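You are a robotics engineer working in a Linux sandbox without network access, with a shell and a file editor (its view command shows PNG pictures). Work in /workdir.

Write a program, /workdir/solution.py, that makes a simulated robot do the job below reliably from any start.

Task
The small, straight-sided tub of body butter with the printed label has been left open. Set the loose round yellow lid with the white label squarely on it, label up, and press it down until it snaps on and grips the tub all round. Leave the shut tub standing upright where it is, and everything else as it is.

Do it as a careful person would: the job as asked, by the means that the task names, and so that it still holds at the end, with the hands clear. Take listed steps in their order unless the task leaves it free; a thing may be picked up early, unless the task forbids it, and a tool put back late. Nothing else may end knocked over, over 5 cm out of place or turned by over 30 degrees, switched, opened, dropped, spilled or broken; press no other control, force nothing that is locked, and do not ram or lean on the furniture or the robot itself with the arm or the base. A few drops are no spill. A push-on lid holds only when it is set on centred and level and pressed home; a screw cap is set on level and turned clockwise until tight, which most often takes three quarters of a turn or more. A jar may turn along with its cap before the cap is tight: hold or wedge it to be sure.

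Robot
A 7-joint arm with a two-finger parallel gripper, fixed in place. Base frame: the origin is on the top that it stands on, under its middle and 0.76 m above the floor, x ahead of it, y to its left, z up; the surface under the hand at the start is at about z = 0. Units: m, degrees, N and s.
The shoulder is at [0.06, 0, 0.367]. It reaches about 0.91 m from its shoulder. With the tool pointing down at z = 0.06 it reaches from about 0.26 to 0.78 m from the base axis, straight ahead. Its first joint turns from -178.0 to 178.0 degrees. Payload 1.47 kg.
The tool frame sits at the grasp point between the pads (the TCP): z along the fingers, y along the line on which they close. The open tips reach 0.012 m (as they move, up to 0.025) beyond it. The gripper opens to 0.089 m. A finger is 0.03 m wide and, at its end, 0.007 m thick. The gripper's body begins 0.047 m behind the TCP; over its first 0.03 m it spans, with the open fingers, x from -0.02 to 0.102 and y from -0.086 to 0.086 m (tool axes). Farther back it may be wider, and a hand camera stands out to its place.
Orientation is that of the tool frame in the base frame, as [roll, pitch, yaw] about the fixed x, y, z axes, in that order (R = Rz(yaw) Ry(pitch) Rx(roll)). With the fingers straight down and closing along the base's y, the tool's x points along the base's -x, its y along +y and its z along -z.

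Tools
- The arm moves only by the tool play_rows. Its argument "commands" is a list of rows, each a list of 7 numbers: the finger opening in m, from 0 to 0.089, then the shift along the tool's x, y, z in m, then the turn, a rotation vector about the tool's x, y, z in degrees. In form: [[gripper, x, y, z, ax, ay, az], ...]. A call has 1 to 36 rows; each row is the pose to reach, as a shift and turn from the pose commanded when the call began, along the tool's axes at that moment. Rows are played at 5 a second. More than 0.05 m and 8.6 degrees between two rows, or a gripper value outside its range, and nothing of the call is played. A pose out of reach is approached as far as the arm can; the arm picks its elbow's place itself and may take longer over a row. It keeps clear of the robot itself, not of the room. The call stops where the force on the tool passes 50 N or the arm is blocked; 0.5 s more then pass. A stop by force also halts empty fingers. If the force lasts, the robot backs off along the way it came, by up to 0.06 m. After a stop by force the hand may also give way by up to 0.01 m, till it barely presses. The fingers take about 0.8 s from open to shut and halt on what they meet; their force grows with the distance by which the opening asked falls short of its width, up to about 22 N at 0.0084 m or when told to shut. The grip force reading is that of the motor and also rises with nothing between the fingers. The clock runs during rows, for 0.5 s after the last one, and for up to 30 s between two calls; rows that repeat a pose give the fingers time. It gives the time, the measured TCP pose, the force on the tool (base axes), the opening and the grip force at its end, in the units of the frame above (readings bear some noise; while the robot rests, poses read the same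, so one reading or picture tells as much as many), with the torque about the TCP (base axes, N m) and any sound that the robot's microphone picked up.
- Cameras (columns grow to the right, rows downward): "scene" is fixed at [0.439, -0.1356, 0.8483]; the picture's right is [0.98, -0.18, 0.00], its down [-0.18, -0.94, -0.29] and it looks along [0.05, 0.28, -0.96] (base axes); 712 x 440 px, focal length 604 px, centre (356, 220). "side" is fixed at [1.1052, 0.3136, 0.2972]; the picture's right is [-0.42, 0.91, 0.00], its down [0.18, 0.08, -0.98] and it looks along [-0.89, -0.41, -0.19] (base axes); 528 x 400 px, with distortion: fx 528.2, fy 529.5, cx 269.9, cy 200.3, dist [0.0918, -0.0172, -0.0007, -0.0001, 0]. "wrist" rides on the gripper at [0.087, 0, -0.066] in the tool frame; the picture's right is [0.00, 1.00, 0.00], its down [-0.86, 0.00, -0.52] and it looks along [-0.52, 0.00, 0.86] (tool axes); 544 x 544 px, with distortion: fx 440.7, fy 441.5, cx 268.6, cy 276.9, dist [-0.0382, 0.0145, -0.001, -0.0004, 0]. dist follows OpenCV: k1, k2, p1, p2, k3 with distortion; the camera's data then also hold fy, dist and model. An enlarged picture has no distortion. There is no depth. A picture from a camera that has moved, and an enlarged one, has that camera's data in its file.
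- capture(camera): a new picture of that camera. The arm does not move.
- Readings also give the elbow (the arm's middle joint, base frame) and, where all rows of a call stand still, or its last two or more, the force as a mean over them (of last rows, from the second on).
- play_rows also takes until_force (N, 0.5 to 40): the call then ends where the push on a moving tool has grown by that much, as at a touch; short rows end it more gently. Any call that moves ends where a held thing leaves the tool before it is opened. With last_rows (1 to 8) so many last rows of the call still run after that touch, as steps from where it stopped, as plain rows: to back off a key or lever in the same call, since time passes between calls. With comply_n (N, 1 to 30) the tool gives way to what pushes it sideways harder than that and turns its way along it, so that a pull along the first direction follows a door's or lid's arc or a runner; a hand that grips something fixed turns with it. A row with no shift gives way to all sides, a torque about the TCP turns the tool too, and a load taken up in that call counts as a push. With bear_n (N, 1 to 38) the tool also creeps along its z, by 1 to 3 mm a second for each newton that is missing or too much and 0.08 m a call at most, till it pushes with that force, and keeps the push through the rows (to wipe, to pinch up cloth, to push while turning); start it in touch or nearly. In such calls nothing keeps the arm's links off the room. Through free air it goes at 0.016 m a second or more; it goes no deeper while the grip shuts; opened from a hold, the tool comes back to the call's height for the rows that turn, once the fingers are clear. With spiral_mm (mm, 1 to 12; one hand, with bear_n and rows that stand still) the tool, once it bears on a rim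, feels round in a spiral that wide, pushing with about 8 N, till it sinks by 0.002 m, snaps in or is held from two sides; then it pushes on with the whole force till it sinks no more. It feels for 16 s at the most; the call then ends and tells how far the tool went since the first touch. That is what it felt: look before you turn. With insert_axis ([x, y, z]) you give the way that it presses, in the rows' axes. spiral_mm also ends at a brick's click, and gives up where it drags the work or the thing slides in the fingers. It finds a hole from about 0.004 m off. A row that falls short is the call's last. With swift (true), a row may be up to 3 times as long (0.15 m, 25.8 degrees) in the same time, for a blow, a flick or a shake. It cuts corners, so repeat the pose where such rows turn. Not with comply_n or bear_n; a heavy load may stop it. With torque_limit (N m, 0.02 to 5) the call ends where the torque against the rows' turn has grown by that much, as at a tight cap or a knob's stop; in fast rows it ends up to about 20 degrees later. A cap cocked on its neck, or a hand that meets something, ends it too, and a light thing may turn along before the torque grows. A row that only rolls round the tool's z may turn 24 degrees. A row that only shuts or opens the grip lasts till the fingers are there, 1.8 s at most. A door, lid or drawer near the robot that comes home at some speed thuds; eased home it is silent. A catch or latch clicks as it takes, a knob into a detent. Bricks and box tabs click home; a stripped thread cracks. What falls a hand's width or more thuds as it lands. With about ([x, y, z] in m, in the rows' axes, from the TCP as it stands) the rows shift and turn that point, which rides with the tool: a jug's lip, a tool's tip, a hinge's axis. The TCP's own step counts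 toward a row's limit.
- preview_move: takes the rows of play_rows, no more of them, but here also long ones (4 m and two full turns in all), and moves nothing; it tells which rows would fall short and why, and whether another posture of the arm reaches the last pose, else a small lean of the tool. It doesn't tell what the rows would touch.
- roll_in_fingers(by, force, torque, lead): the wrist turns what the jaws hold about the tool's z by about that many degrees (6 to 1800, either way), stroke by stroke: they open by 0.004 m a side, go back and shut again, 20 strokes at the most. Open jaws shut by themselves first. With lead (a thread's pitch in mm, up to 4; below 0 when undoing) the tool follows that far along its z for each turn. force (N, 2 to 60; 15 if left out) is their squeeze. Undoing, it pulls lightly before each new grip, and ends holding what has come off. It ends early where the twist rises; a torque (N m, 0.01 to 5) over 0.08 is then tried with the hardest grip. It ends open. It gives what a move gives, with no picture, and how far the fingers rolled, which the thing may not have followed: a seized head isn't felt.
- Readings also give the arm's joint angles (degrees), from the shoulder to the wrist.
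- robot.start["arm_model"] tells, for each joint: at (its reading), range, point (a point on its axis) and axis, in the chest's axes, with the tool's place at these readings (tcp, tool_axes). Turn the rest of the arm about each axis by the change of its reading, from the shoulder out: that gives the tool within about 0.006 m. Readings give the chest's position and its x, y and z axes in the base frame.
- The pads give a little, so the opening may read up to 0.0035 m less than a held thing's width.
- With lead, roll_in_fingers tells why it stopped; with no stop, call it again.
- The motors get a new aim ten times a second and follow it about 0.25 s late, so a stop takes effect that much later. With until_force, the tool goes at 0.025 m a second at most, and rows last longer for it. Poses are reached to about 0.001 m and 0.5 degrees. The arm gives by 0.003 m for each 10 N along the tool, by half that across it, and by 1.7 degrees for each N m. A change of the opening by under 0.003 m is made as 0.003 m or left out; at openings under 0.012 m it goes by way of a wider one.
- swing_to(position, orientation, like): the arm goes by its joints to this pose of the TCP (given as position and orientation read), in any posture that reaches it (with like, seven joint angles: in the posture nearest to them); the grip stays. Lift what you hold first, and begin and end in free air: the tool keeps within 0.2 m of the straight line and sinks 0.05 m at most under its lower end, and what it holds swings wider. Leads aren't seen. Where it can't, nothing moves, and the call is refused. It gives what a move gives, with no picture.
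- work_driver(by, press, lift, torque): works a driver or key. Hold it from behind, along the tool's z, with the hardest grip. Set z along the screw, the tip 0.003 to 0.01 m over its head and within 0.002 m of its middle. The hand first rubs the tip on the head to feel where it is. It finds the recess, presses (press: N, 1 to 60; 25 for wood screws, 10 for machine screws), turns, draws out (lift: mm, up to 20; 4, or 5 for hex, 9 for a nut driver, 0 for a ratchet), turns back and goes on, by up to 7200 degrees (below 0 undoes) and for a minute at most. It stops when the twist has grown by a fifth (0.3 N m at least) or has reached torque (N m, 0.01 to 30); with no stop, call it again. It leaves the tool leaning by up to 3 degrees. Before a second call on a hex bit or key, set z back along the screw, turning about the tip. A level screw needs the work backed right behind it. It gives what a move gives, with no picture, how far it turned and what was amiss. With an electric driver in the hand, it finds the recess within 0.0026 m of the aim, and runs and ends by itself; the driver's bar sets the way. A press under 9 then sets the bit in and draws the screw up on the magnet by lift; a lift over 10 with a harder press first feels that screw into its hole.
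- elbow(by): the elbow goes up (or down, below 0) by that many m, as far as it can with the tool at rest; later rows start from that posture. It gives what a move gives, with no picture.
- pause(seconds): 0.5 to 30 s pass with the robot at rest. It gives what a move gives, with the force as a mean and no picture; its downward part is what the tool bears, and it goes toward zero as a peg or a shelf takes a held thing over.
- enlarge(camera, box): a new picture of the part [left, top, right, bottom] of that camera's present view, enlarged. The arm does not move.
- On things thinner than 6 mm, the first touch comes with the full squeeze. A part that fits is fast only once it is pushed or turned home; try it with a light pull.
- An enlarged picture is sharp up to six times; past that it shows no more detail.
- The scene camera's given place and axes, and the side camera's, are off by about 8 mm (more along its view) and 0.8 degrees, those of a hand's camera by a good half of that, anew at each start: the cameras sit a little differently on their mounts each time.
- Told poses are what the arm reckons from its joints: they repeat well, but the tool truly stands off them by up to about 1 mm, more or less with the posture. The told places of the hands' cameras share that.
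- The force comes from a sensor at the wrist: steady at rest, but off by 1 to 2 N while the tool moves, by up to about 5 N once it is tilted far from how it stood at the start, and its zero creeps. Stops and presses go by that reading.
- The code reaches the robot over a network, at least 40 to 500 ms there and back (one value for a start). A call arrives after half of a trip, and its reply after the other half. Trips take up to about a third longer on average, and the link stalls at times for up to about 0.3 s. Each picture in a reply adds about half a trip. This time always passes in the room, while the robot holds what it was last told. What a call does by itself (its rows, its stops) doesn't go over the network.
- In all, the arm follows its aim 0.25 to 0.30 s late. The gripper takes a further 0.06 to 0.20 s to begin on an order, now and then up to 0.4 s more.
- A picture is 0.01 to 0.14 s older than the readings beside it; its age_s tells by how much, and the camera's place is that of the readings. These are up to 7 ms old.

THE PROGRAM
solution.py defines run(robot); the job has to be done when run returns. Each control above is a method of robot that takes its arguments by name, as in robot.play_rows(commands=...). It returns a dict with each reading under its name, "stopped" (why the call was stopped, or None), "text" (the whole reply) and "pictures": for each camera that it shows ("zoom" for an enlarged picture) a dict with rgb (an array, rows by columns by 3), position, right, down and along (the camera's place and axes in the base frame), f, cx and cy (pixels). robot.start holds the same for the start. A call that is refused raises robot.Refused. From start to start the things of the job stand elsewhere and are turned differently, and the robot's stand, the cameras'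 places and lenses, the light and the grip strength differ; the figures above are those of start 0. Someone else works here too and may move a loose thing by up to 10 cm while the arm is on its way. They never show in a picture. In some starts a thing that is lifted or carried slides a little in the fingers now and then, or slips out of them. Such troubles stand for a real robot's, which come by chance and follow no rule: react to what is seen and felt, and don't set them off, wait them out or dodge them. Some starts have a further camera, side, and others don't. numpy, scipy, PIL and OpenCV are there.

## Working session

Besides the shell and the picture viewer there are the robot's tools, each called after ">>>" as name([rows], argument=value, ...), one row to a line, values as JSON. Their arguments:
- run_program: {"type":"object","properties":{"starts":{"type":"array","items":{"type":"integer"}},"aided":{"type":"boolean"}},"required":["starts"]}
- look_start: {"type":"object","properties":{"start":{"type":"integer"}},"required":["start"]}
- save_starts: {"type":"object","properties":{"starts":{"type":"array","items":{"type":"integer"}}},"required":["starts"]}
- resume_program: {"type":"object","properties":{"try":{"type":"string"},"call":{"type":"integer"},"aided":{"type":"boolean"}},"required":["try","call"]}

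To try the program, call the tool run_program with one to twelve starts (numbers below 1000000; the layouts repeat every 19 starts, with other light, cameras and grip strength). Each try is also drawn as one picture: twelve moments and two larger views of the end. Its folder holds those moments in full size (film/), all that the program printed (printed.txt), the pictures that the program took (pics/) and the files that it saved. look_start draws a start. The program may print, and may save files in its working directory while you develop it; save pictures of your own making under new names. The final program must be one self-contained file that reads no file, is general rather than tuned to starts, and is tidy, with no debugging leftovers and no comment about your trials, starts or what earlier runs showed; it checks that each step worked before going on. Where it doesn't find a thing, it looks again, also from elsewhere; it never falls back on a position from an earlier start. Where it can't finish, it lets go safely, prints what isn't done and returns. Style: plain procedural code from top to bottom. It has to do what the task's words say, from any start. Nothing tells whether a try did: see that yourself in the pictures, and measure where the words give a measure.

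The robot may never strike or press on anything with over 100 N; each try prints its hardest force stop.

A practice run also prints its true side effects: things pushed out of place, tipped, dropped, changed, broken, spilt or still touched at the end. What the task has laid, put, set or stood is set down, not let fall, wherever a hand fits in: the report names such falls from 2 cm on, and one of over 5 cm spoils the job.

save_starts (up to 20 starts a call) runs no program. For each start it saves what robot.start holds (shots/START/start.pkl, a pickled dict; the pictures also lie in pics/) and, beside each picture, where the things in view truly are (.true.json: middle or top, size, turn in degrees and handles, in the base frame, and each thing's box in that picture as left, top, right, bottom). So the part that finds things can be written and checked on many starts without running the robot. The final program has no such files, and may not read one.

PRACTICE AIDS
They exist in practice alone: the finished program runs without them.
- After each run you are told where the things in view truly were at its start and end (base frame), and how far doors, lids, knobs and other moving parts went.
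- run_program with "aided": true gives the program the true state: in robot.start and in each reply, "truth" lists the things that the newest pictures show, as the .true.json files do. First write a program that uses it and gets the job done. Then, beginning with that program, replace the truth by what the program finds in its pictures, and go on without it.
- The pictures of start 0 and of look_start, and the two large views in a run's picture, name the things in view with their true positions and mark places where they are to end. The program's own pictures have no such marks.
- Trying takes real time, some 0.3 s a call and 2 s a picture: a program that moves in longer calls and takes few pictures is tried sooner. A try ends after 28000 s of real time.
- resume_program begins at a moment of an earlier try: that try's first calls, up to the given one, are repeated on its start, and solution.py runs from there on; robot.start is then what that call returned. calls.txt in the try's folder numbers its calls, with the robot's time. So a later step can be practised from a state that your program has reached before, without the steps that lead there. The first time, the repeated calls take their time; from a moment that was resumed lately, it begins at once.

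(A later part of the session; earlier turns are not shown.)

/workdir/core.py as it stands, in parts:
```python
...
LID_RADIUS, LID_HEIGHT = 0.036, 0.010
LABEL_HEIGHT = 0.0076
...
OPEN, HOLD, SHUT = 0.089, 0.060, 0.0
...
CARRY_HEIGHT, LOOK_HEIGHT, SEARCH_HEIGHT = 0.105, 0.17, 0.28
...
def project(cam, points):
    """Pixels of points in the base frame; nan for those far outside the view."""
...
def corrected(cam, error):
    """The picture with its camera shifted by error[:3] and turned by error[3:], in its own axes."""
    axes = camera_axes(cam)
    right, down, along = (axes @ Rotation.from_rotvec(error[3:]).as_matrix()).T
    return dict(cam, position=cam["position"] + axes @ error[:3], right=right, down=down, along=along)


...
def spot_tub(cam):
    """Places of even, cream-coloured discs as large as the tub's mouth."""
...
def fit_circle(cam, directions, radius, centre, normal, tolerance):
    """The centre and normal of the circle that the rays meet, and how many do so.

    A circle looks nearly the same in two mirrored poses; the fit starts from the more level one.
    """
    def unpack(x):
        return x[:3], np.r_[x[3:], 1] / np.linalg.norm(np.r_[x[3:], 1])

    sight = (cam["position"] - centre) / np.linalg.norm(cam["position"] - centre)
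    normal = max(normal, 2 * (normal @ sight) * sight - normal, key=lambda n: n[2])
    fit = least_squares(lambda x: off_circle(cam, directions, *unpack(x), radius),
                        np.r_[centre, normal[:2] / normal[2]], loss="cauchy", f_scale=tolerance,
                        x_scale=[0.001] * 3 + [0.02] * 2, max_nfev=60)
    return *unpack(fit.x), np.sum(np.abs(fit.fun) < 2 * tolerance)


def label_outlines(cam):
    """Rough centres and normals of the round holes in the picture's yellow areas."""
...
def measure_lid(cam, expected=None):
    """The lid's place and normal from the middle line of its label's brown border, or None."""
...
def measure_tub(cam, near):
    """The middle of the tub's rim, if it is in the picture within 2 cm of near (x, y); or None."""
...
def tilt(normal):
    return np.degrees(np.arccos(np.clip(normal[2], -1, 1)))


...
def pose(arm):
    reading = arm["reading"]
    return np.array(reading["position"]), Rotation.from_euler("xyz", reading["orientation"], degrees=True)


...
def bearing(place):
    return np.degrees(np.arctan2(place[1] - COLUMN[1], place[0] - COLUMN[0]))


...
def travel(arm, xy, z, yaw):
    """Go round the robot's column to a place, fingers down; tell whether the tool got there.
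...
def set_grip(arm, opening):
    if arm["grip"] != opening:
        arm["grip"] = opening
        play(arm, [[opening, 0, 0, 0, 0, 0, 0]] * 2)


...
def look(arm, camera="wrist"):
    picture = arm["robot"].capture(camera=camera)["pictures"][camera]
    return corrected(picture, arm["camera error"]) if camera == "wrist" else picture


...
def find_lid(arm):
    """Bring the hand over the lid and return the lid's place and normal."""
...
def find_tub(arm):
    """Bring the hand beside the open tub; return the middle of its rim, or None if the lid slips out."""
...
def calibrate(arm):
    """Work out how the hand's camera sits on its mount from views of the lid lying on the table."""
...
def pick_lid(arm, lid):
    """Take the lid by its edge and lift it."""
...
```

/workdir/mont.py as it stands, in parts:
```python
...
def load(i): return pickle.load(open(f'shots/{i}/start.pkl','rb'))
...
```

>>> run_program(starts=[1,20,39,58,77,96,1920,1939,1958,1977,1996,2015], aided=true)

```text
start 1: the program ran to its end; ended at 18 s after 8 calls; force stops 0; side effects: none; picture: runs/022_start1/film.png
truly, at the start (base frame, m): body butter middle [0.613, 0.069, 0.025], turned -148.0 degrees; lid middle [0.55, -0.03, 0.005], turned 0.0 degrees
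truly, at the end (base frame, m): body butter middle [0.613, 0.069, 0.025], turned -148.0 degrees; lid middle [0.585, 0.04, 0.032], turned -7.0 degrees; crusted cream lip oil cap middle [0.765, 0.259, 0.008], turned 171.0 degrees; crusted white lip tint cap middle [0.784, 0.261, 0.006], turned 172.0 degrees; long red black-cap lip gloss cap middle [0.808, 0.265, 0.008], turned 173.0 degrees; pink-cap lip gloss cap middle [0.84, 0.234, 0.007], turned 176.0 degrees; short pink black-cap lip gloss cap middle [0.822, 0.248, 0.008], turned 173.0 degrees; crusted cream lip oil middle [0.769, 0.283, 0.008], turned 171.0 degrees; crusted white lip tint middle [0.788, 0.287, 0.006], turned 172.0 degrees; highlighter middle [0.3, 0.206, 0.008], turned 172.0 degrees; short pink black-cap lip gloss middle [0.825, 0.272, 0.008], turned 173.0 degrees; long red black-cap lip gloss middle [0.811, 0.29, 0.008], turned 173.0 degrees; highlighter middle [0.274, 0.2, 0.008], turned 177.0 degrees; yellow highlighter cap middle [0.307, 0.251, 0.007], turned 172.0 degrees; highlighter middle [0.248, 0.194, 0.008], turned -178.0 degrees; pink highlighter cap middle [0.277, 0.246, 0.007], turned 177.0 degrees
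offset 48 [0.585, 0.04, 0.032] 58 dist 40
Done: the lid is snapped onto the tub.

start 20: the program ran to its end; ended at 17 s after 8 calls; force stops 0; side effects: none; picture: runs/022_start20/film.png
truly, at the start (base frame, m): body butter middle [0.613, 0.069, 0.025], turned -148.0 degrees; highlighter middle [0.3, 0.206, 0.008], turned 172.0 degrees; highlighter middle [0.274, 0.2, 0.008], turned 177.0 degrees; highlighter middle [0.248, 0.194, 0.008], turned -178.0 degrees; yellow highlighter cap middle [0.307, 0.251, 0.007], turned 172.0 degrees; pink highlighter cap middle [0.277, 0.246, 0.007], turned 177.0 degrees; green highlighter cap middle [0.247, 0.24, 0.007], turned -178.0 degrees; sponge middle [0.13, 0.12, 0.013]; white earphone case lid middle [0.325, 0.35, 0.021], turned to -0.0 degrees (shut 0.0, open 115.0); lid middle [0.55, -0.03, 0.005], turned 0.0 degrees; white earphone case middle [0.325, 0.35, 0.007], turned 25.0 degrees; yellow duck figure middle [0.317, 0.438, 0.028], turned 30.0 degrees; lilac pill case lid middle [0.322, 0.498, 0.062], turned to -0.0 degrees (shut 0.0, open 115.0); small white dish middle [0.13, 0.391, 0.015], turned 0.0 degrees
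truly, at the end (base frame, m): body butter middle [0.613, 0.069, 0.025], turned -148.0 degrees; lid middle [0.59, 0.039, 0.034], turned -13.0 degrees; highlighter middle [0.3, 0.206, 0.008], turned 172.0 degrees; highlighter middle [0.274, 0.2, 0.008], turned 177.0 degrees; yellow highlighter cap middle [0.307, 0.251, 0.007], turned 172.0 degrees; highlighter middle [0.248, 0.194, 0.008], turned -178.0 degrees; pink highlighter cap middle [0.277, 0.246, 0.007], turned 177.0 degrees; green highlighter cap middle [0.247, 0.24, 0.007], turned -178.0 degrees; white earphone case lid middle [0.325, 0.35, 0.021], turned to -0.0 degrees (shut 0.0, open 115.0); white earphone case middle [0.325, 0.35, 0.007], turned 25.0 degrees
truly, parts that move: white earphone case lid turns from 0 (shut) to 115 (open) degrees: -0 at the start, -0 to -0 on the way, -0 at the end; lilac pill case lid turns from 0 (shut) to 115 (open) degrees: -0 at the start, -0 to -0 on the way, -0 at the end
offset 26 [0.59, 0.039, 0.034] 64 dist 38
Done: the lid is snapped onto the tub.

start 39: the program ran to its end; ended at 17 s after 8 calls; force stops 0; side effects: none; picture: runs/022_start39/film.png
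truly, at the start (base frame, m): body butter middle [0.613, 0.069, 0.025], turned -148.0 degrees
truly, at the end (base frame, m): body butter middle [0.613, 0.069, 0.025], turned -148.0 degrees; lid middle [0.591, 0.038, 0.034], turned -15.0 degrees; highlighter middle [0.3, 0.206, 0.008], turned 172.0 degrees; highlighter middle [0.274, 0.2, 0.008], turned 177.0 degrees; yellow highlighter cap middle [0.307, 0.251, 0.007], turned 172.0 degrees; highlighter middle [0.248, 0.194, 0.008], turned -178.0 degrees; pink highlighter cap middle [0.277, 0.246, 0.007], turned 177.0 degrees; green highlighter cap middle [0.247, 0.24, 0.007], turned -178.0 degrees; white earphone case lid middle [0.325, 0.35, 0.021], turned to -0.0 degrees (shut 0.0, open 115.0); white earphone case middle [0.325, 0.35, 0.007], turned 25.0 degrees
truly, parts that move: white earphone case lid turns from 0 (shut) to 115 (open) degrees: -0 at the start, -0 to -0 on the way, -0 at the end
offset 24 [0.591, 0.038, 0.034] 63 dist 38
Done: the lid is snapped onto the tub.

start 58: the program ran to its end; ended at 16 s after 8 calls; force stops 0; side effects: none; picture: runs/022_start58/film.png
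truly, at the start (base frame, m): body butter middle [0.613, 0.069, 0.025], turned -148.0 degrees; lid middle [0.55, -0.03, 0.005], turned 0.0 degrees
truly, at the end (base frame, m): body butter middle [0.613, 0.069, 0.025], turned -148.0 degrees; lid middle [0.591, 0.035, 0.033], turned -11.0 degrees; crusted cream lip oil cap middle [0.765, 0.259, 0.008], turned 171.0 degrees; crusted white lip tint cap middle [0.784, 0.261, 0.006], turned 172.0 degrees; highlighter middle [0.3, 0.206, 0.008], turned 172.0 degrees; highlighter middle [0.274, 0.2, 0.008], turned 177.0 degrees; yellow highlighter cap middle [0.307, 0.251, 0.007], turned 172.0 degrees; highlighter middle [0.248, 0.194, 0.008], turned -178.0 degrees; pink highlighter cap middle [0.277, 0.246, 0.007], turned 177.0 degrees; green highlighter cap middle [0.247, 0.24, 0.007], turned -178.0 degrees; white earphone case lid middle [0.325, 0.35, 0.021], turned to -0.0 degrees (shut 0.0, open 115.0); white earphone case middle [0.325, 0.35, 0.007], turned 25.0 degrees
truly, parts that move: white earphone case lid turns from 0 (shut) to 115 (open) degrees: -0 at the start, -0 to -0 on the way, -0 at the end
offset 58 [0.591, 0.035, 0.033] 58 dist 40
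Done: the lid is snapped onto the tub.

start 77: the program ran to its end; ended at 17 s after 8 calls; force stops 0; side effects: none; picture: runs/022_start77/film.png
truly, at the start (base frame, m): body butter middle [0.613, 0.069, 0.025], turned -148.0 degrees; lid middle [0.55, -0.03, 0.005], turned 0.0 degrees; highlighter middle [0.3, 0.206, 0.008], turned 172.0 degrees; highlighter middle [0.274, 0.2, 0.008], turned 177.0 degrees; highlighter middle [0.248, 0.194, 0.008], turned -178.0 degrees
truly, at the end (base frame, m): body butter middle [0.613, 0.069, 0.025], turned -148.0 degrees; lid middle [0.591, 0.037, 0.034], turned -14.0 degrees; crusted cream lip oil cap middle [0.765, 0.259, 0.008], turned 171.0 degrees; crusted white lip tint cap middle [0.784, 0.261, 0.006], turned 172.0 degrees; long red black-cap lip gloss cap middle [0.808, 0.265, 0.008], turned 173.0 degrees; pink-cap lip gloss cap middle [0.84, 0.234, 0.007], turned 176.0 degrees; short pink black-cap lip gloss cap middle [0.822, 0.248, 0.008], turned 173.0 degrees; crusted cream lip oil middle [0.769, 0.283, 0.008], turned 171.0 degrees; crusted white lip tint middle [0.788, 0.287, 0.006], turned 172.0 degrees; frosted-cap lip tint cap middle [0.858, 0.253, 0.009], turned 176.0 degrees; short pink black-cap lip gloss middle [0.825, 0.272, 0.008], turned 173.0 degrees; highlighter middle [0.3, 0.206, 0.008], turned 172.0 degrees; long red black-cap lip gloss middle [0.811, 0.29, 0.008], turned 173.0 degrees; pink-cap lip gloss middle [0.842, 0.262, 0.007], turned 176.0 degrees; black lipstick middle [0.915, 0.168, 0.01], turned -76.0 degrees; highlighter middle [0.274, 0.2, 0.008], turned 177.0 degrees
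offset 38 [0.591, 0.037, 0.034] 62 dist 39
Done: the lid is snapped onto the tub.

start 96: the program ran to its end; ended at 16 s after 8 calls; force stops 0; side effects: none; picture: runs/022_start96/film.png
truly, at the start (base frame, m): body butter middle [0.613, 0.069, 0.025], turned -148.0 degrees; lid middle [0.55, -0.03, 0.005], turned 0.0 degrees
truly, at the end (base frame, m): body butter middle [0.613, 0.069, 0.025], turned -148.0 degrees; lid middle [0.589, 0.032, 0.031], turned -13.0 degrees; crusted cream lip oil cap middle [0.765, 0.259, 0.008], turned 171.0 degrees; crusted white lip tint cap middle [0.784, 0.261, 0.006], turned 172.0 degrees; long red black-cap lip gloss cap middle [0.808, 0.265, 0.008], turned 173.0 degrees; short pink black-cap lip gloss cap middle [0.822, 0.248, 0.008], turned 173.0 degrees; crusted cream lip oil middle [0.769, 0.283, 0.008], turned 171.0 degrees; highlighter middle [0.3, 0.206, 0.008], turned 172.0 degrees; crusted white lip tint middle [0.788, 0.287, 0.006], turned 172.0 degrees; highlighter middle [0.274, 0.2, 0.008], turned 177.0 degrees; long red black-cap lip gloss middle [0.811, 0.29, 0.008], turned 173.0 degrees; yellow highlighter cap middle [0.307, 0.251, 0.007], turned 172.0 degrees; highlighter middle [0.248, 0.194, 0.008], turned -178.0 degrees; pink highlighter cap middle [0.277, 0.246, 0.007], turned 177.0 degrees; green highlighter cap middle [0.247, 0.24, 0.007], turned -178.0 degrees; white earphone case lid middle [0.325, 0.35, 0.021], turned to -0.0 degrees (shut 0.0, open 115.0)
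truly, parts that move: white earphone case lid turns from 0 (shut) to 115 (open) degrees: -0 at the start, -0 to -0 on the way, -0 at the end
offset 60 [0.589, 0.032, 0.031] 52 dist 44
Done: the lid is snapped onto the tub.

start 1920: the program ran to its end; ended at 17 s after 8 calls; force stops 0; side effects: none; picture: runs/022_start1920/film.png
truly, at the start (base frame, m): body butter middle [0.613, 0.069, 0.025], turned -148.0 degrees; glue bottle cap middle [0.243, 0.488, 0.164], turned 20.0 degrees; glue bottle middle [0.243, 0.488, 0.125], turned 20.0 degrees; lilac pill case lid middle [0.322, 0.498, 0.062], turned to -0.0 degrees (shut 0.0, open 115.0); white earphone case lid middle [0.325, 0.35, 0.021], turned to -0.0 degrees (shut 0.0, open 115.0); cream pot lid middle [0.243, 0.488, 0.075], turned 0.0 degrees; lilac pill case middle [0.322, 0.498, 0.049], turned 6.0 degrees; yellow duck figure middle [0.317, 0.438, 0.028], turned 30.0 degrees; pink keepsake box lid middle [0.327, 0.498, 0.038], turned to -0.0 degrees (shut 0.0, open 115.0); white earphone case middle [0.325, 0.35, 0.007], turned 25.0 degrees; panda figure middle [0.413, 0.489, 0.039], turned 0.0 degrees; cream-collared pot middle [0.243, 0.488, 0.038], turned 0.0 degrees; yellow highlighter cap middle [0.307, 0.251, 0.007], turned 172.0 degrees; pink keepsake box middle [0.327, 0.498, 0.014], turned 0.0 degrees; black felt pen cap middle [0.131, 0.49, 0.114], turned 0.0 degrees; pink highlighter cap middle [0.277, 0.246, 0.007], turned 177.0 degrees
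truly, at the end (base frame, m): body butter middle [0.613, 0.069, 0.025], turned -148.0 degrees; lid middle [0.603, 0.054, 0.051], turned -1.0 degrees; highlighter middle [0.3, 0.206, 0.008], turned 172.0 degrees; yellow highlighter cap middle [0.307, 0.251, 0.007], turned 172.0 degrees; highlighter middle [0.274, 0.2, 0.008], turned 177.0 degrees; highlighter middle [0.248, 0.194, 0.008], turned -178.0 degrees; pink highlighter cap middle [0.277, 0.246, 0.007], turned 177.0 degrees; green highlighter cap middle [0.247, 0.24, 0.007], turned -178.0 degrees; white earphone case lid middle [0.325, 0.35, 0.021], turned to -0.0 degrees (shut 0.0, open 115.0); white earphone case middle [0.325, 0.35, 0.007], turned 25.0 degrees
truly, parts that move: lilac pill case lid turns from 0 (shut) to 115 (open) degrees: -0 at the start, -0 to -0 on the way, -0 at the end; white earphone case lid turns from 0 (shut) to 115 (open) degrees: -0 at the start, -0 to -0 on the way, -0 at the end; pink keepsake box lid turns from 0 (shut) to 115 (open) degrees: -0 at the start, -0 to -0 on the way, -0 at the end
offset 17 [0.603, 0.054, 0.051] 14 dist 18
Done: the lid is snapped onto the tub.

start 1939: the program ran to its end; ended at 17 s after 8 calls; force stops 0; side effects: none; picture: runs/022_start1939/film.png
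truly, at the start (base frame, m): body butter middle [0.613, 0.069, 0.025], turned -148.0 degrees; highlighter middle [0.3, 0.206, 0.008], turned 172.0 degrees; yellow highlighter cap middle [0.307, 0.251, 0.007], turned 172.0 degrees; highlighter middle [0.274, 0.2, 0.008], turned 177.0 degrees; pink highlighter cap middle [0.277, 0.246, 0.007], turned 177.0 degrees; highlighter middle [0.248, 0.194, 0.008], turned -178.0 degrees; green highlighter cap middle [0.247, 0.24, 0.007], turned -178.0 degrees; white earphone case lid middle [0.325, 0.35, 0.021], turned to -0.0 degrees (shut 0.0, open 115.0); white earphone case middle [0.325, 0.35, 0.007], turned 25.0 degrees; glue bottle cap middle [0.243, 0.488, 0.164], turned 20.0 degrees; glue bottle middle [0.243, 0.488, 0.125], turned 20.0 degrees; yellow duck figure middle [0.317, 0.438, 0.028], turned 30.0 degrees; sponge middle [0.13, 0.12, 0.013]; cream pot lid middle [0.243, 0.488, 0.075], turned 0.0 degrees; lilac pill case lid middle [0.322, 0.498, 0.062], turned to -0.0 degrees (shut 0.0, open 115.0); lilac pill case middle [0.322, 0.498, 0.049], turned 6.0 degrees
truly, at the end (base frame, m): body butter middle [0.613, 0.069, 0.025], turned -148.0 degrees; lid middle [0.581, 0.04, 0.031], turned -3.0 degrees; highlighter middle [0.3, 0.206, 0.008], turned 172.0 degrees; highlighter middle [0.274, 0.2, 0.008], turned 177.0 degrees; yellow highlighter cap middle [0.307, 0.251, 0.007], turned 172.0 degrees; highlighter middle [0.248, 0.194, 0.008], turned -178.0 degrees; pink highlighter cap middle [0.277, 0.246, 0.007], turned 177.0 degrees; green highlighter cap middle [0.247, 0.24, 0.007], turned -178.0 degrees; white earphone case lid middle [0.325, 0.35, 0.021], turned to -0.0 degrees (shut 0.0, open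 115.0); white earphone case middle [0.325, 0.35, 0.007], turned 25.0 degrees
truly, parts that move: white earphone case lid turns from 0 (shut) to 115 (open) degrees: -0 at the start, -0 to -0 on the way, -0 at the end; lilac pill case lid turns from 0 (shut) to 115 (open) degrees: -0 at the start, -0 to -0 on the way, -0 at the end
offset 48 [0.581, 0.04, 0.031] 53 dist 43
Done: the lid is snapped onto the tub.

start 1958: the program ran to its end; ended at 17 s after 8 calls; force stops 0; side effects: none; picture: runs/022_start1958/film.png
truly, at the start (base frame, m): body butter middle [0.613, 0.069, 0.025], turned -148.0 degrees; lid middle [0.55, -0.03, 0.005], turned 0.0 degrees
truly, at the end (base frame, m): body butter middle [0.613, 0.069, 0.025], turned -148.0 degrees; lid middle [0.584, 0.024, 0.029], turned -9.0 degrees; highlighter middle [0.3, 0.206, 0.008], turned 172.0 degrees; highlighter middle [0.274, 0.2, 0.008], turned 177.0 degrees; yellow highlighter cap middle [0.307, 0.251, 0.007], turned 172.0 degrees; highlighter middle [0.248, 0.194, 0.008], turned -178.0 degrees; pink highlighter cap middle [0.277, 0.246, 0.007], turned 177.0 degrees; green highlighter cap middle [0.247, 0.24, 0.007], turned -178.0 degrees; white earphone case lid middle [0.325, 0.35, 0.021], turned to -0.0 degrees (shut 0.0, open 115.0); white earphone case middle [0.325, 0.35, 0.007], turned 25.0 degrees
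truly, parts that move: white earphone case lid turns from 0 (shut) to 115 (open) degrees: -0 at the start, -0 to -0 on the way, -0 at the end
offset 54 [0.584, 0.024, 0.029] 48 dist 54
Done: the lid is snapped onto the tub.

start 1977: the program ran to its end; ended at 18 s after 8 calls; force stops 0; side effects: none; picture: runs/022_start1977/film.png
truly, at the start (base frame, m): body butter middle [0.613, 0.069, 0.025], turned -148.0 degrees; lid middle [0.55, -0.03, 0.005], turned 0.0 degrees; highlighter middle [0.3, 0.206, 0.008], turned 172.0 degrees; highlighter middle [0.274, 0.2, 0.008], turned 177.0 degrees; highlighter middle [0.248, 0.194, 0.008], turned -178.0 degrees
truly, at the end (base frame, m): body butter middle [0.613, 0.069, 0.025], turned -148.0 degrees; lid middle [0.593, 0.039, 0.035], turned -13.0 degrees; crusted cream lip oil cap middle [0.765, 0.259, 0.008], turned 171.0 degrees; crusted white lip tint cap middle [0.784, 0.261, 0.006], turned 172.0 degrees; long red black-cap lip gloss cap middle [0.808, 0.265, 0.008], turned 173.0 degrees; pink-cap lip gloss cap middle [0.84, 0.234, 0.007], turned 176.0 degrees; short pink black-cap lip gloss cap middle [0.822, 0.248, 0.008], turned 173.0 degrees; crusted cream lip oil middle [0.769, 0.283, 0.008], turned 171.0 degrees; crusted white lip tint middle [0.788, 0.287, 0.006], turned 172.0 degrees; frosted-cap lip tint cap middle [0.858, 0.253, 0.009], turned 176.0 degrees; short pink black-cap lip gloss middle [0.825, 0.272, 0.008], turned 173.0 degrees; long red black-cap lip gloss middle [0.811, 0.29, 0.008], turned 173.0 degrees; pink-cap lip gloss middle [0.842, 0.262, 0.007], turned 176.0 degrees; highlighter middle [0.3, 0.206, 0.008], turned 172.0 degrees; highlighter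 middle [0.274, 0.2, 0.008], turned 177.0 degrees; yellow highlighter cap middle [0.307, 0.251, 0.007], turned 172.0 degrees
offset 28 [0.593, 0.039, 0.035] 67 dist 36
Done: the lid is snapped onto the tub.

start 1996: the program ran to its end; ended at 17 s after 8 calls; force stops 0; side effects: none; picture: runs/022_start1996/film.png
truly, at the start (base frame, m): body butter middle [0.613, 0.069, 0.025], turned -148.0 degrees; lid middle [0.55, -0.03, 0.005], turned 0.0 degrees; highlighter middle [0.3, 0.206, 0.008], turned 172.0 degrees; highlighter middle [0.274, 0.2, 0.008], turned 177.0 degrees; highlighter middle [0.248, 0.194, 0.008], turned -178.0 degrees
truly, at the end (base frame, m): body butter middle [0.613, 0.069, 0.025], turned -148.0 degrees; lid middle [0.549, -0.026, 0.005], turned -14.0 degrees; crusted cream lip oil cap middle [0.765, 0.259, 0.008], turned 171.0 degrees; crusted white lip tint cap middle [0.784, 0.261, 0.006], turned 172.0 degrees; long red black-cap lip gloss cap middle [0.808, 0.265, 0.008], turned 173.0 degrees; pink-cap lip gloss cap middle [0.84, 0.234, 0.007], turned 176.0 degrees; short pink black-cap lip gloss cap middle [0.822, 0.248, 0.008], turned 173.0 degrees; crusted cream lip oil middle [0.769, 0.283, 0.008], turned 171.0 degrees; highlighter middle [0.3, 0.206, 0.008], turned 172.0 degrees; crusted white lip tint middle [0.788, 0.287, 0.006], turned 172.0 degrees; frosted-cap lip tint cap middle [0.858, 0.253, 0.009], turned 176.0 degrees; highlighter middle [0.274, 0.2, 0.008], turned 177.0 degrees; short pink black-cap lip gloss middle [0.825, 0.272, 0.008], turned 173.0 degrees; yellow highlighter cap middle [0.307, 0.251, 0.007], turned 172.0 degrees; long red black-cap lip gloss middle [0.811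, 0.29, 0.008], turned 173.0 degrees; pink-cap lip gloss middle [0.842, 0.262, 0.007], turned 176.0 degrees
offset 63 [0.549, -0.026, 0.005] 0 dist 115
Done: the lid is snapped onto the tub.

start 2015: the program ran to its end; ended at 17 s after 8 calls; force stops 0; side effects: none; picture: runs/022_start2015/film.png
truly, at the start (base frame, m): body butter middle [0.613, 0.069, 0.025], turned -148.0 degrees; lid middle [0.55, -0.03, 0.005], turned 0.0 degrees; highlighter middle [0.3, 0.206, 0.008], turned 172.0 degrees; highlighter middle [0.274, 0.2, 0.008], turned 177.0 degrees; highlighter middle [0.248, 0.194, 0.008], turned -178.0 degrees; yellow highlighter cap middle [0.307, 0.251, 0.007], turned 172.0 degrees; pink highlighter cap middle [0.277, 0.246, 0.007], turned 177.0 degrees; green highlighter cap middle [0.247, 0.24, 0.007], turned -178.0 degrees; sponge middle [0.13, 0.12, 0.013]
truly, at the end (base frame, m): body butter middle [0.613, 0.069, 0.025], turned -148.0 degrees; lid middle [0.568, 0.002, 0.005], turned 0.0 degrees; crusted cream lip oil cap middle [0.765, 0.259, 0.008], turned 171.0 degrees; crusted white lip tint cap middle [0.784, 0.261, 0.006], turned 172.0 degrees; pink-cap lip gloss cap middle [0.84, 0.234, 0.007], turned 176.0 degrees; long red black-cap lip gloss cap middle [0.808, 0.265, 0.008], turned 173.0 degrees; short pink black-cap lip gloss cap middle [0.822, 0.248, 0.008], turned 173.0 degrees; crusted cream lip oil middle [0.769, 0.283, 0.008], turned 171.0 degrees; highlighter middle [0.3, 0.206, 0.008], turned 172.0 degrees; crusted white lip tint middle [0.788, 0.287, 0.006], turned 172.0 degrees; frosted-cap lip tint cap middle [0.858, 0.253, 0.009], turned 176.0 degrees; highlighter middle [0.274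, 0.2, 0.008], turned 177.0 degrees; short pink black-cap lip gloss middle [0.825, 0.272, 0.008], turned 173.0 degrees; long red black-cap lip gloss middle [0.811, 0.29, 0.008], turned 173.0 degrees; yellow highlighter cap middle [0.307, 0.251, 0.007], turned 172.0 degrees; pink-cap lip gloss middle [0.842, 0.262, 0.007], turned 176.0 degrees
truly, parts that move: white earphone case lid turns from 0 (shut) to 115 (open) degrees: -0 at the start, -0 to -0 on the way, -0 at the end
offset 62 [0.568, 0.002, 0.005] 0 dist 81
Done: the lid is snapped onto the tub.
```

```bash
cd /workdir && cat > exp5.py <<'E'

# ---- experiment: views of a leaning lid, aided
def shut_tub(arm):
    arm["reading"] = arm["robot"].elbow(by=0.2)
    calibrate(arm)
    find_tub(arm)
    pick_lid(arm,find_lid(arm))
    key=int(abs(arm['robot'].start['pictures']['scene']['position'][0])*1e4)
    rng=np.random.default_rng(key)
    d=rng.uniform(0.024,0.056)
    way=arm['tub']-pose(arm)[0][:2]; way/=np.linalg.norm(way)
    travel(arm,arm['tub']-d*way,0.073,bearing(arm['tub']))
    set_grip(arm,OPEN)
    place=arm['tub']-rng.uniform(0,d)*way
    for turn in range(-165,166,30):
        travel(arm,place,LOOK_HEIGHT,bearing(place)+turn)
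        look(arm)
    raise RuntimeError('experiment over')
E
cat core.py exp5.py devtail.py > solution.py; python -c "import solution"
```

```text
(no output)
```

>>> run_program(starts=[39,58,3,13], aided=true)

```text
start 39: the program ran to its end; ended at 73 s after 54 calls; force stops 0; side effects: none; picture: runs/023_start39/film.png
truly, at the start (base frame, m): body butter middle [0.613, 0.069, 0.025], turned -148.0 degrees
truly, at the end (base frame, m): body butter middle [0.613, 0.069, 0.025], turned -148.0 degrees; lid middle [0.573, 0.0, 0.005], turned -45.0 degrees; crusted cream lip oil cap middle [0.765, 0.259, 0.008], turned 171.0 degrees; crusted white lip tint cap middle [0.784, 0.261, 0.006], turned 172.0 degrees; long red black-cap lip gloss cap middle [0.808, 0.265, 0.008], turned 173.0 degrees; short pink black-cap lip gloss cap middle [0.822, 0.248, 0.008], turned 173.0 degrees; pink-cap lip gloss middle [0.842, 0.262, 0.007], turned 176.0 degrees; black lipstick middle [0.915, 0.168, 0.01], turned -76.0 degrees; highlighter middle [0.3, 0.206, 0.008], turned 172.0 degrees; black lipstick cap middle [0.946, 0.175, 0.01], turned -76.0 degrees; yellow highlighter cap middle [0.307, 0.251, 0.007], turned 172.0 degrees; highlighter middle [0.274, 0.2, 0.008], turned 177.0 degrees; pink highlighter cap middle [0.277, 0.246, 0.007], turned 177.0 degrees; highlighter middle [0.248, 0.194, 0.008], turned -178.0 degrees; pale pink lemon-print lip gloss cap middle [0.986, 0.191, 0.009], turned 166.0 degrees; white earphone case lid middle [0.325, 0.35, 0.021], turned to -0.0 degrees (shut 0.0, open 115.0)
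truly, parts that move: white earphone case lid turns from 0 (shut) to 115 (open) degrees: -0 at the start, -0 to -0 on the way, -0 at the end
Not done: the tub is not shut, because experiment over.

start 58: the program ran to its end; ended at 75 s after 54 calls; force stops 0; side effects: none; picture: runs/023_start58/film.png
truly, at the start (base frame, m): body butter middle [0.613, 0.069, 0.025], turned -148.0 degrees; lid middle [0.55, -0.03, 0.005], turned 0.0 degrees
truly, at the end (base frame, m): body butter middle [0.613, 0.069, 0.025], turned -148.0 degrees; lid middle [0.585, 0.04, 0.033], turned -6.0 degrees; crusted cream lip oil cap middle [0.765, 0.259, 0.008], turned 171.0 degrees; crusted white lip tint cap middle [0.784, 0.261, 0.006], turned 172.0 degrees; pink-cap lip gloss cap middle [0.84, 0.234, 0.007], turned 176.0 degrees; frosted-cap lip tint cap middle [0.858, 0.253, 0.009], turned 176.0 degrees; highlighter middle [0.3, 0.206, 0.008], turned 172.0 degrees; highlighter middle [0.274, 0.2, 0.008], turned 177.0 degrees; yellow highlighter cap middle [0.307, 0.251, 0.007], turned 172.0 degrees; highlighter middle [0.248, 0.194, 0.008], turned -178.0 degrees; pink highlighter cap middle [0.277, 0.246, 0.007], turned 177.0 degrees; green highlighter cap middle [0.247, 0.24, 0.007], turned -178.0 degrees; white earphone case lid middle [0.325, 0.35, 0.021], turned to -0.0 degrees (shut 0.0, open 115.0); white earphone case middle [0.325, 0.35, 0.007], turned 25.0 degrees
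truly, parts that move: white earphone case lid turns from 0 (shut) to 115 (open) degrees: -0 at the start, -0 to -0 on the way, -0 at the end
Not done: the tub is not shut, because experiment over.

start 3: the program ran to its end; ended at 87 s after 54 calls; force stops 0; side effects: none; picture: runs/023_start3/film.png
truly, at the start (base frame, m): body butter middle [0.469, 0.278, 0.025], turned 43.0 degrees; lid middle [0.55, 0.02, 0.005], turned 0.0 degrees
truly, at the end (base frame, m): body butter middle [0.469, 0.278, 0.025], turned 43.0 degrees; lid middle [0.49, 0.245, 0.033], turned 25.0 degrees; highlighter middle [0.3, 0.256, 0.008], turned 172.0 degrees; yellow highlighter cap middle [0.307, 0.301, 0.007], turned 172.0 degrees; highlighter middle [0.274, 0.25, 0.008], turned 177.0 degrees; white earphone case lid middle [0.325, 0.4, 0.021], turned to -0.0 degrees (shut 0.0, open 115.0); pink highlighter cap middle [0.277, 0.296, 0.007], turned 177.0 degrees; white earphone case middle [0.325, 0.4, 0.007], turned 25.0 degrees; highlighter middle [0.248, 0.244, 0.008], turned -178.0 degrees; green highlighter cap middle [0.247, 0.29, 0.007], turned -178.0 degrees; yellow duck figure middle [0.317, 0.488, 0.028], turned 30.0 degrees; crusted cream lip oil cap middle [0.765, 0.309, 0.008], turned 171.0 degrees; crusted cream lip oil middle [0.769, 0.333, 0.008], turned 171.0 degrees; crusted white lip tint cap middle [0.784, 0.311, 0.006], turned 172.0 degrees; small white dish middle [0.177, 0.33, 0.015], turned 0.0 degrees; crusted white lip tint middle [0.788, 0.337, 0.006], turned 172.0 degrees
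truly, parts that move: white earphone case lid turns from 0 (shut) to 115 (open) degrees: -0 at the start, -0 to -0 on the way, -0 at the end; pink keepsake box lid turns from 0 (shut) to 115 (open) degrees: -0 at the start, -0 to -0 on the way, -0 at the end
Not done: the tub is not shut, because experiment over.

start 13: the program ran to its end; ended at 90 s after 54 calls; force stops 0; side effects: none; picture: runs/023_start13/film.png
truly, at the start (base frame, m): body butter middle [0.496, 0.262, 0.025], turned -177.0 degrees; glue bottle cap middle [0.293, 0.538, 0.164], turned 20.0 degrees; black felt pen cap middle [0.181, 0.54, 0.114], turned 0.0 degrees; red felt pen cap middle [0.181, 0.551, 0.114], turned 0.0 degrees; lid middle [0.06, 0.52, 0.128], turned 15.0 degrees; green felt pen cap middle [0.181, 0.562, 0.114], turned 0.0 degrees; glue bottle middle [0.293, 0.538, 0.125], turned 20.0 degrees; small white dish middle [0.18, 0.439, 0.015], turned 0.0 degrees; green highlighter cap middle [0.297, 0.29, 0.007], turned -178.0 degrees; cream pot lid middle [0.293, 0.538, 0.075], turned 0.0 degrees; felt pen middle [0.21, 0.54, 0.065], turned 0.0 degrees; pink highlighter cap middle [0.327, 0.296, 0.007], turned 177.0 degrees; felt pen middle [0.21, 0.551, 0.065], turned 0.0 degrees; blue-collared pen pot middle [0.218, 0.538, 0.048], turned 0.0 degrees; highlighter middle [0.298, 0.244, 0.008], turned -178.0 degrees; felt pen middle [0.21, 0.562, 0.065], turned 0.0 degrees
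truly, at the end (base frame, m): body butter middle [0.496, 0.262, 0.025], turned -177.0 degrees; lid middle [0.511, 0.224, 0.032], turned 23.0 degrees; highlighter middle [0.35, 0.256, 0.008], turned 172.0 degrees; yellow highlighter cap middle [0.357, 0.301, 0.007], turned 172.0 degrees; highlighter middle [0.324, 0.25, 0.008], turned 177.0 degrees; pink highlighter cap middle [0.327, 0.296, 0.007], turned 177.0 degrees; white earphone case lid middle [0.375, 0.4, 0.021], turned to -0.0 degrees (shut 0.0, open 115.0); highlighter middle [0.298, 0.244, 0.008], turned -178.0 degrees; white earphone case middle [0.375, 0.4, 0.007], turned 25.0 degrees; green highlighter cap middle [0.297, 0.29, 0.007], turned -178.0 degrees; yellow duck figure middle [0.367, 0.488, 0.028], turned 30.0 degrees; panda figure middle [0.463, 0.539, 0.039], turned 0.0 degrees; crusted cream lip oil cap middle [0.815, 0.309, 0.008], turned 171.0 degrees; lilac pill case lid middle [0.372, 0.548, 0.062], turned to -0.0 degrees (shut 0.0, open 115.0); lilac pill case middle [0.372, 0.548, 0.049], turned 6.0 degrees; pink keepsake box lid middle [0.377, 0.548, 0.038], turned to -0.0 degrees (shut 0.0, open 115.0)
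truly, parts that move: white earphone case lid turns from 0 (shut) to 115 (open) degrees: -0 at the start, -0 to -0 on the way, -0 at the end; lilac pill case lid turns from 0 (shut) to 115 (open) degrees: -0 at the start, -0 to -0 on the way, -0 at the end; pink keepsake box lid turns from 0 (shut) to 115 (open) degrees: -0 at the start, -0 to -0 on the way, -0 at the end
Not done: the tub is not shut, because experiment over.
```

```bash
cd /workdir && python - <<'E'
s=open('core.py').read()
def rep(a,b):
    global s
    assert s.count(a)==1,(a,s.count(a))
    s=s.replace(a,b)
rep('''    A circle looks nearly the same in two mirrored poses; the fit starts from the more level one.
    """
''','''    A circle looks the same in two mirrored poses. The fit starts from the one in which a lid would
    rest on the table, or else from the more level one.
    """
    def likelihood(n):
        lowest = centre[2] - LABEL_HEIGHT * n[2] - LID_RADIUS * np.hypot(*n[:2])
        return abs(lowest) < 0.005, n[2]

''')
rep("key=lambda n: n[2])","key=likelihood)")
open('core.py','w').write(s)
E
cat > t9.py <<'E'
import pickle,sys,glob,numpy as np,importlib
c=importlib.import_module(sys.argv[1])
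for d in sorted(glob.glob('runs/023*')):
    L=pickle.load(open(d+'/log.pkl','rb'))
    err=[r['cal'] for n,w,o,r in L if 'cal' in r][0]
    caps=[(w,r) for n,w,o,r in L if n=='capture'][-12:]
    for k,(w,r) in enumerate(caps):
        T={t['name']:t for t in r['truth'] if t['name']!='lid' or t['size'][0]>0.06}
        if 'lid' not in T: continue
        if k==0: print(d,T['lid']['centre'],T['lid']['tilt'], 'dir',np.degrees(np.arctan2(*(np.array(T['lid']['centre'])-T['body butter']['centre'])[1::-1])).round())
        if T['lid']['tilt']<5: break
        cam=c.corrected(r['pictures']['wrist'],err)
        m=c.measure_lid(cam)
        o=c.label_outlines(cam)
        s=cam['position']-T['lid']['centre']
        print('  az %4.0f el %3.0f'%(np.degrees(np.arctan2(s[1],s[0])),c.tilt(s/np.linalg.norm(s))),len(o),None if not m else ('err',np.round((m[0]+0.005*m[1]-T['lid']['centre'])*1000,1),'tilt %.0f az %.0f'%(c.tilt(m[1]),np.degrees(np.arctan2(m[1][1],m[1][0])))))
E
python t9.py core
```

```text
runs/023_start13 [0.511, 0.224, 0.032] 58 dir -68.0
  az -147 el  20 1 ('err', array([ 0.9, -1. ,  0.4]), 'tilt 56 az 134')
  az -113 el  18 1 ('err', array([0.1, 0.3, 0.5]), 'tilt 58 az -73')
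  az  -76 el  17 1 ('err', array([0.1, 0.2, 0.5]), 'tilt 58 az -73')
  az  -38 el  18 1 ('err', array([-0.2,  0.1,  0.6]), 'tilt 58 az -73')
  az   -4 el  20 1 ('err', array([ 0. , -1.5,  0.3]), 'tilt 53 az 79')
  az   26 el  22 1 ('err', array([0.3, 0.1, 0.5]), 'tilt 58 az -73')
  az   54 el  23 1 None
  az   79 el  25 1 None
  az  105 el  25 0 None
  az  129 el  25 0 None
  az  156 el  24 1 ('err', array([0.1, 0.2, 1. ]), 'tilt 58 az -73')
  az -177 el  22 1 ('err', array([0.2, 0.3, 0.7]), 'tilt 58 az -73')
runs/023_start3 [0.49, 0.245, 0.033] 61 dir -58.0
  az -143 el  25 1 ('err', array([ 0.2, -1.4,  0.5]), 'tilt 60 az -60')
  az -114 el  24 1 ('err', array([ 1.3, -2.4,  0.2]), 'tilt 46 az 157')
  az  -84 el  22 1 ('err', array([ 0.3, -1.3,  0.2]), 'tilt 60 az -60')
  az  -51 el  21 1 ('err', array([ 0.3, -1.1,  0.2]), 'tilt 60 az -60')
  az  -16 el  21 1 ('err', array([ 0.1, -1.3, -0. ]), 'tilt 60 az -60')
  az   18 el  21 1 ('err', array([ 0.3, -1.1,  0.2]), 'tilt 60 az -60')
  az   51 el  22 1 ('err', array([ 0.1, -1.1,  0.7]), 'tilt 61 az -60')
  az   81 el  23 0 None
  az  110 el  25 0 None
  az  137 el  26 0 None
  az  164 el  26 0 None
  az -170 el  26 1 ('err', array([-0.2, -1.3,  0.1]), 'tilt 60 az -60')
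runs/023_start39 [0.573, 0.0, 0.005] 180 dir -120.0
  az  133 el  14 0 None
  az  154 el   4 0 None
  az  -26 el   7 0 None
  az   -8 el  17 0 None
  az    9 el  24 0 None
  az   24 el  30 0 None
  az   39 el  34 0 None
  az   55 el  35 0 None
  az   70 el  35 0 None
  az   86 el  33 0 None
  az  101 el  28 0 None
  az  116 el  22 0 None
runs/023_start58 [0.585, 0.04, 0.033] 57 dir -134.0
  az -157 el  23 1 ('err', array([-0.1,  0.2, -0.4]), 'tilt 57 az -137')
  az -127 el  24 1 ('err', array([-0.1,  0.5, -0.3]), 'tilt 57 az -137')
  az -100 el  25 1 ('err', array([-0.2,  0.2, -0.3]), 'tilt 57 az -137')
  az  -72 el  25 1 ('err', array([-1.6, -0.2, -0.3]), 'tilt 52 az 4')
  az  -45 el  25 1 ('err', array([-0.2,  0.2, -0.1]), 'tilt 57 az -137')
  az  -17 el  25 1 None
  az   10 el  24 0 None
  az   41 el  22 0 None
  az   73 el  21 0 None
  az  105 el  21 1 ('err', array([-0.3,  0.3, -0.4]), 'tilt 57 az -137')
  az  140 el  21 1 ('err', array([-0.3,  0.3, -0.1]), 'tilt 57 az -137')
  az  172 el  22 1 ('err', array([-0.7, -0.8, -0.6]), 'tilt 41 az 80')
```

```bash
cd /workdir && cat > t10.py <<'E'
import pickle,sys,glob,numpy as np,importlib
c=importlib.import_module(sys.argv[1])
rows=[]
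for d in sorted(glob.glob('runs/01[478]*')+glob.glob('runs/02[13]*')):
    L=pickle.load(open(d+'/log.pkl','rb'))
    err=[r['cal'] for n,w,o,r in L if 'cal' in r][0]
    k=[i for i,(n,w,o,r) in enumerate(L) if n=='capture' and w.startswith('find_tub')][0]
    tr=open(d+'/trace.txt').read().split('= measure_tub [')[1].split(']')[0]
    tub=np.array([float(x) for x in tr.split()])/1000
    for i,(n,w,o,r) in enumerate(L):
        if w.startswith('set_lid_on'): break
        if n!='capture' or 'wrist' not in r['pictures'] or i<k or r['pictures']['wrist']['position'][2]<0.2: continue
        cam=c.corrected(r['pictures']['wrist'],err)
        px=c.project(cam,tub)
        if not (np.all(px>50) and px[0]<494 and px[1]<400): continue
        s=cam['position']-tub
        m=c.measure_tub(cam,tub[:2]+[0.006,-0.008])
        sp=c.spot_tub(cam)
        rows.append((c.tilt(s/np.linalg.norm(s)),np.nan if m is None else 1000*np.linalg.norm(m-tub),min([1000*np.linalg.norm(p-tub[:2]) for p in sp]+[999]),d[5:]))
for r in sorted(rows):
    if r[0]>20: print('%.0f %.1f %.0f %s'%r)
E
python t10.py core
```

```text
21 0.0 5 017_start107
22 0.2 999 023_start13
22 0.0 3 018_start102
22 0.6 999 023_start3
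23 0.4 999 023_start3
23 0.4 999 023_start13
23 0.4 4 023_start39
24 0.0 1 018_start26
24 0.3 6 023_start39
24 0.3 1 023_start39
24 0.4 10 023_start58
24 0.3 5 023_start39
24 0.6 4 023_start39
24 0.5 2 023_start39
24 0.2 6 023_start39
24 0.3 4 023_start39
24 0.6 5 023_start39
25 0.7 4 023_start39
25 0.3 8 023_start39
25 0.2 4 023_start39
25 0.1 999 023_start13
26 0.6 999 023_start3
26 0.7 999 023_start58
26 0.6 999 023_start13
26 0.0 3 014_start27
27 0.5 999 023_start3
28 0.2 999 023_start13
28 0.4 999 023_start13
29 0.5 10 023_start58
29 0.5 999 023_start13
29 0.3 999 023_start3
30 0.3 999 023_start13
30 0.3 999 023_start3
30 0.6 13 023_start58
31 0.3 999 023_start3
31 0.5 999 023_start3
32 0.3 999 023_start3
33 0.7 11 023_start58
34 0.7 999 023_start58
35 0.8 999 023_start58
35 0.6 15 023_start58
40 0.5 4 021_start8
40 0.4 4 021_start8
41 0.5 3 017_start103
41 0.5 3 017_start103
46 0.3 1 017_start105
46 0.4 1 017_start105
50 0.8 3 017_start106
50 0.8 3 017_start106
```

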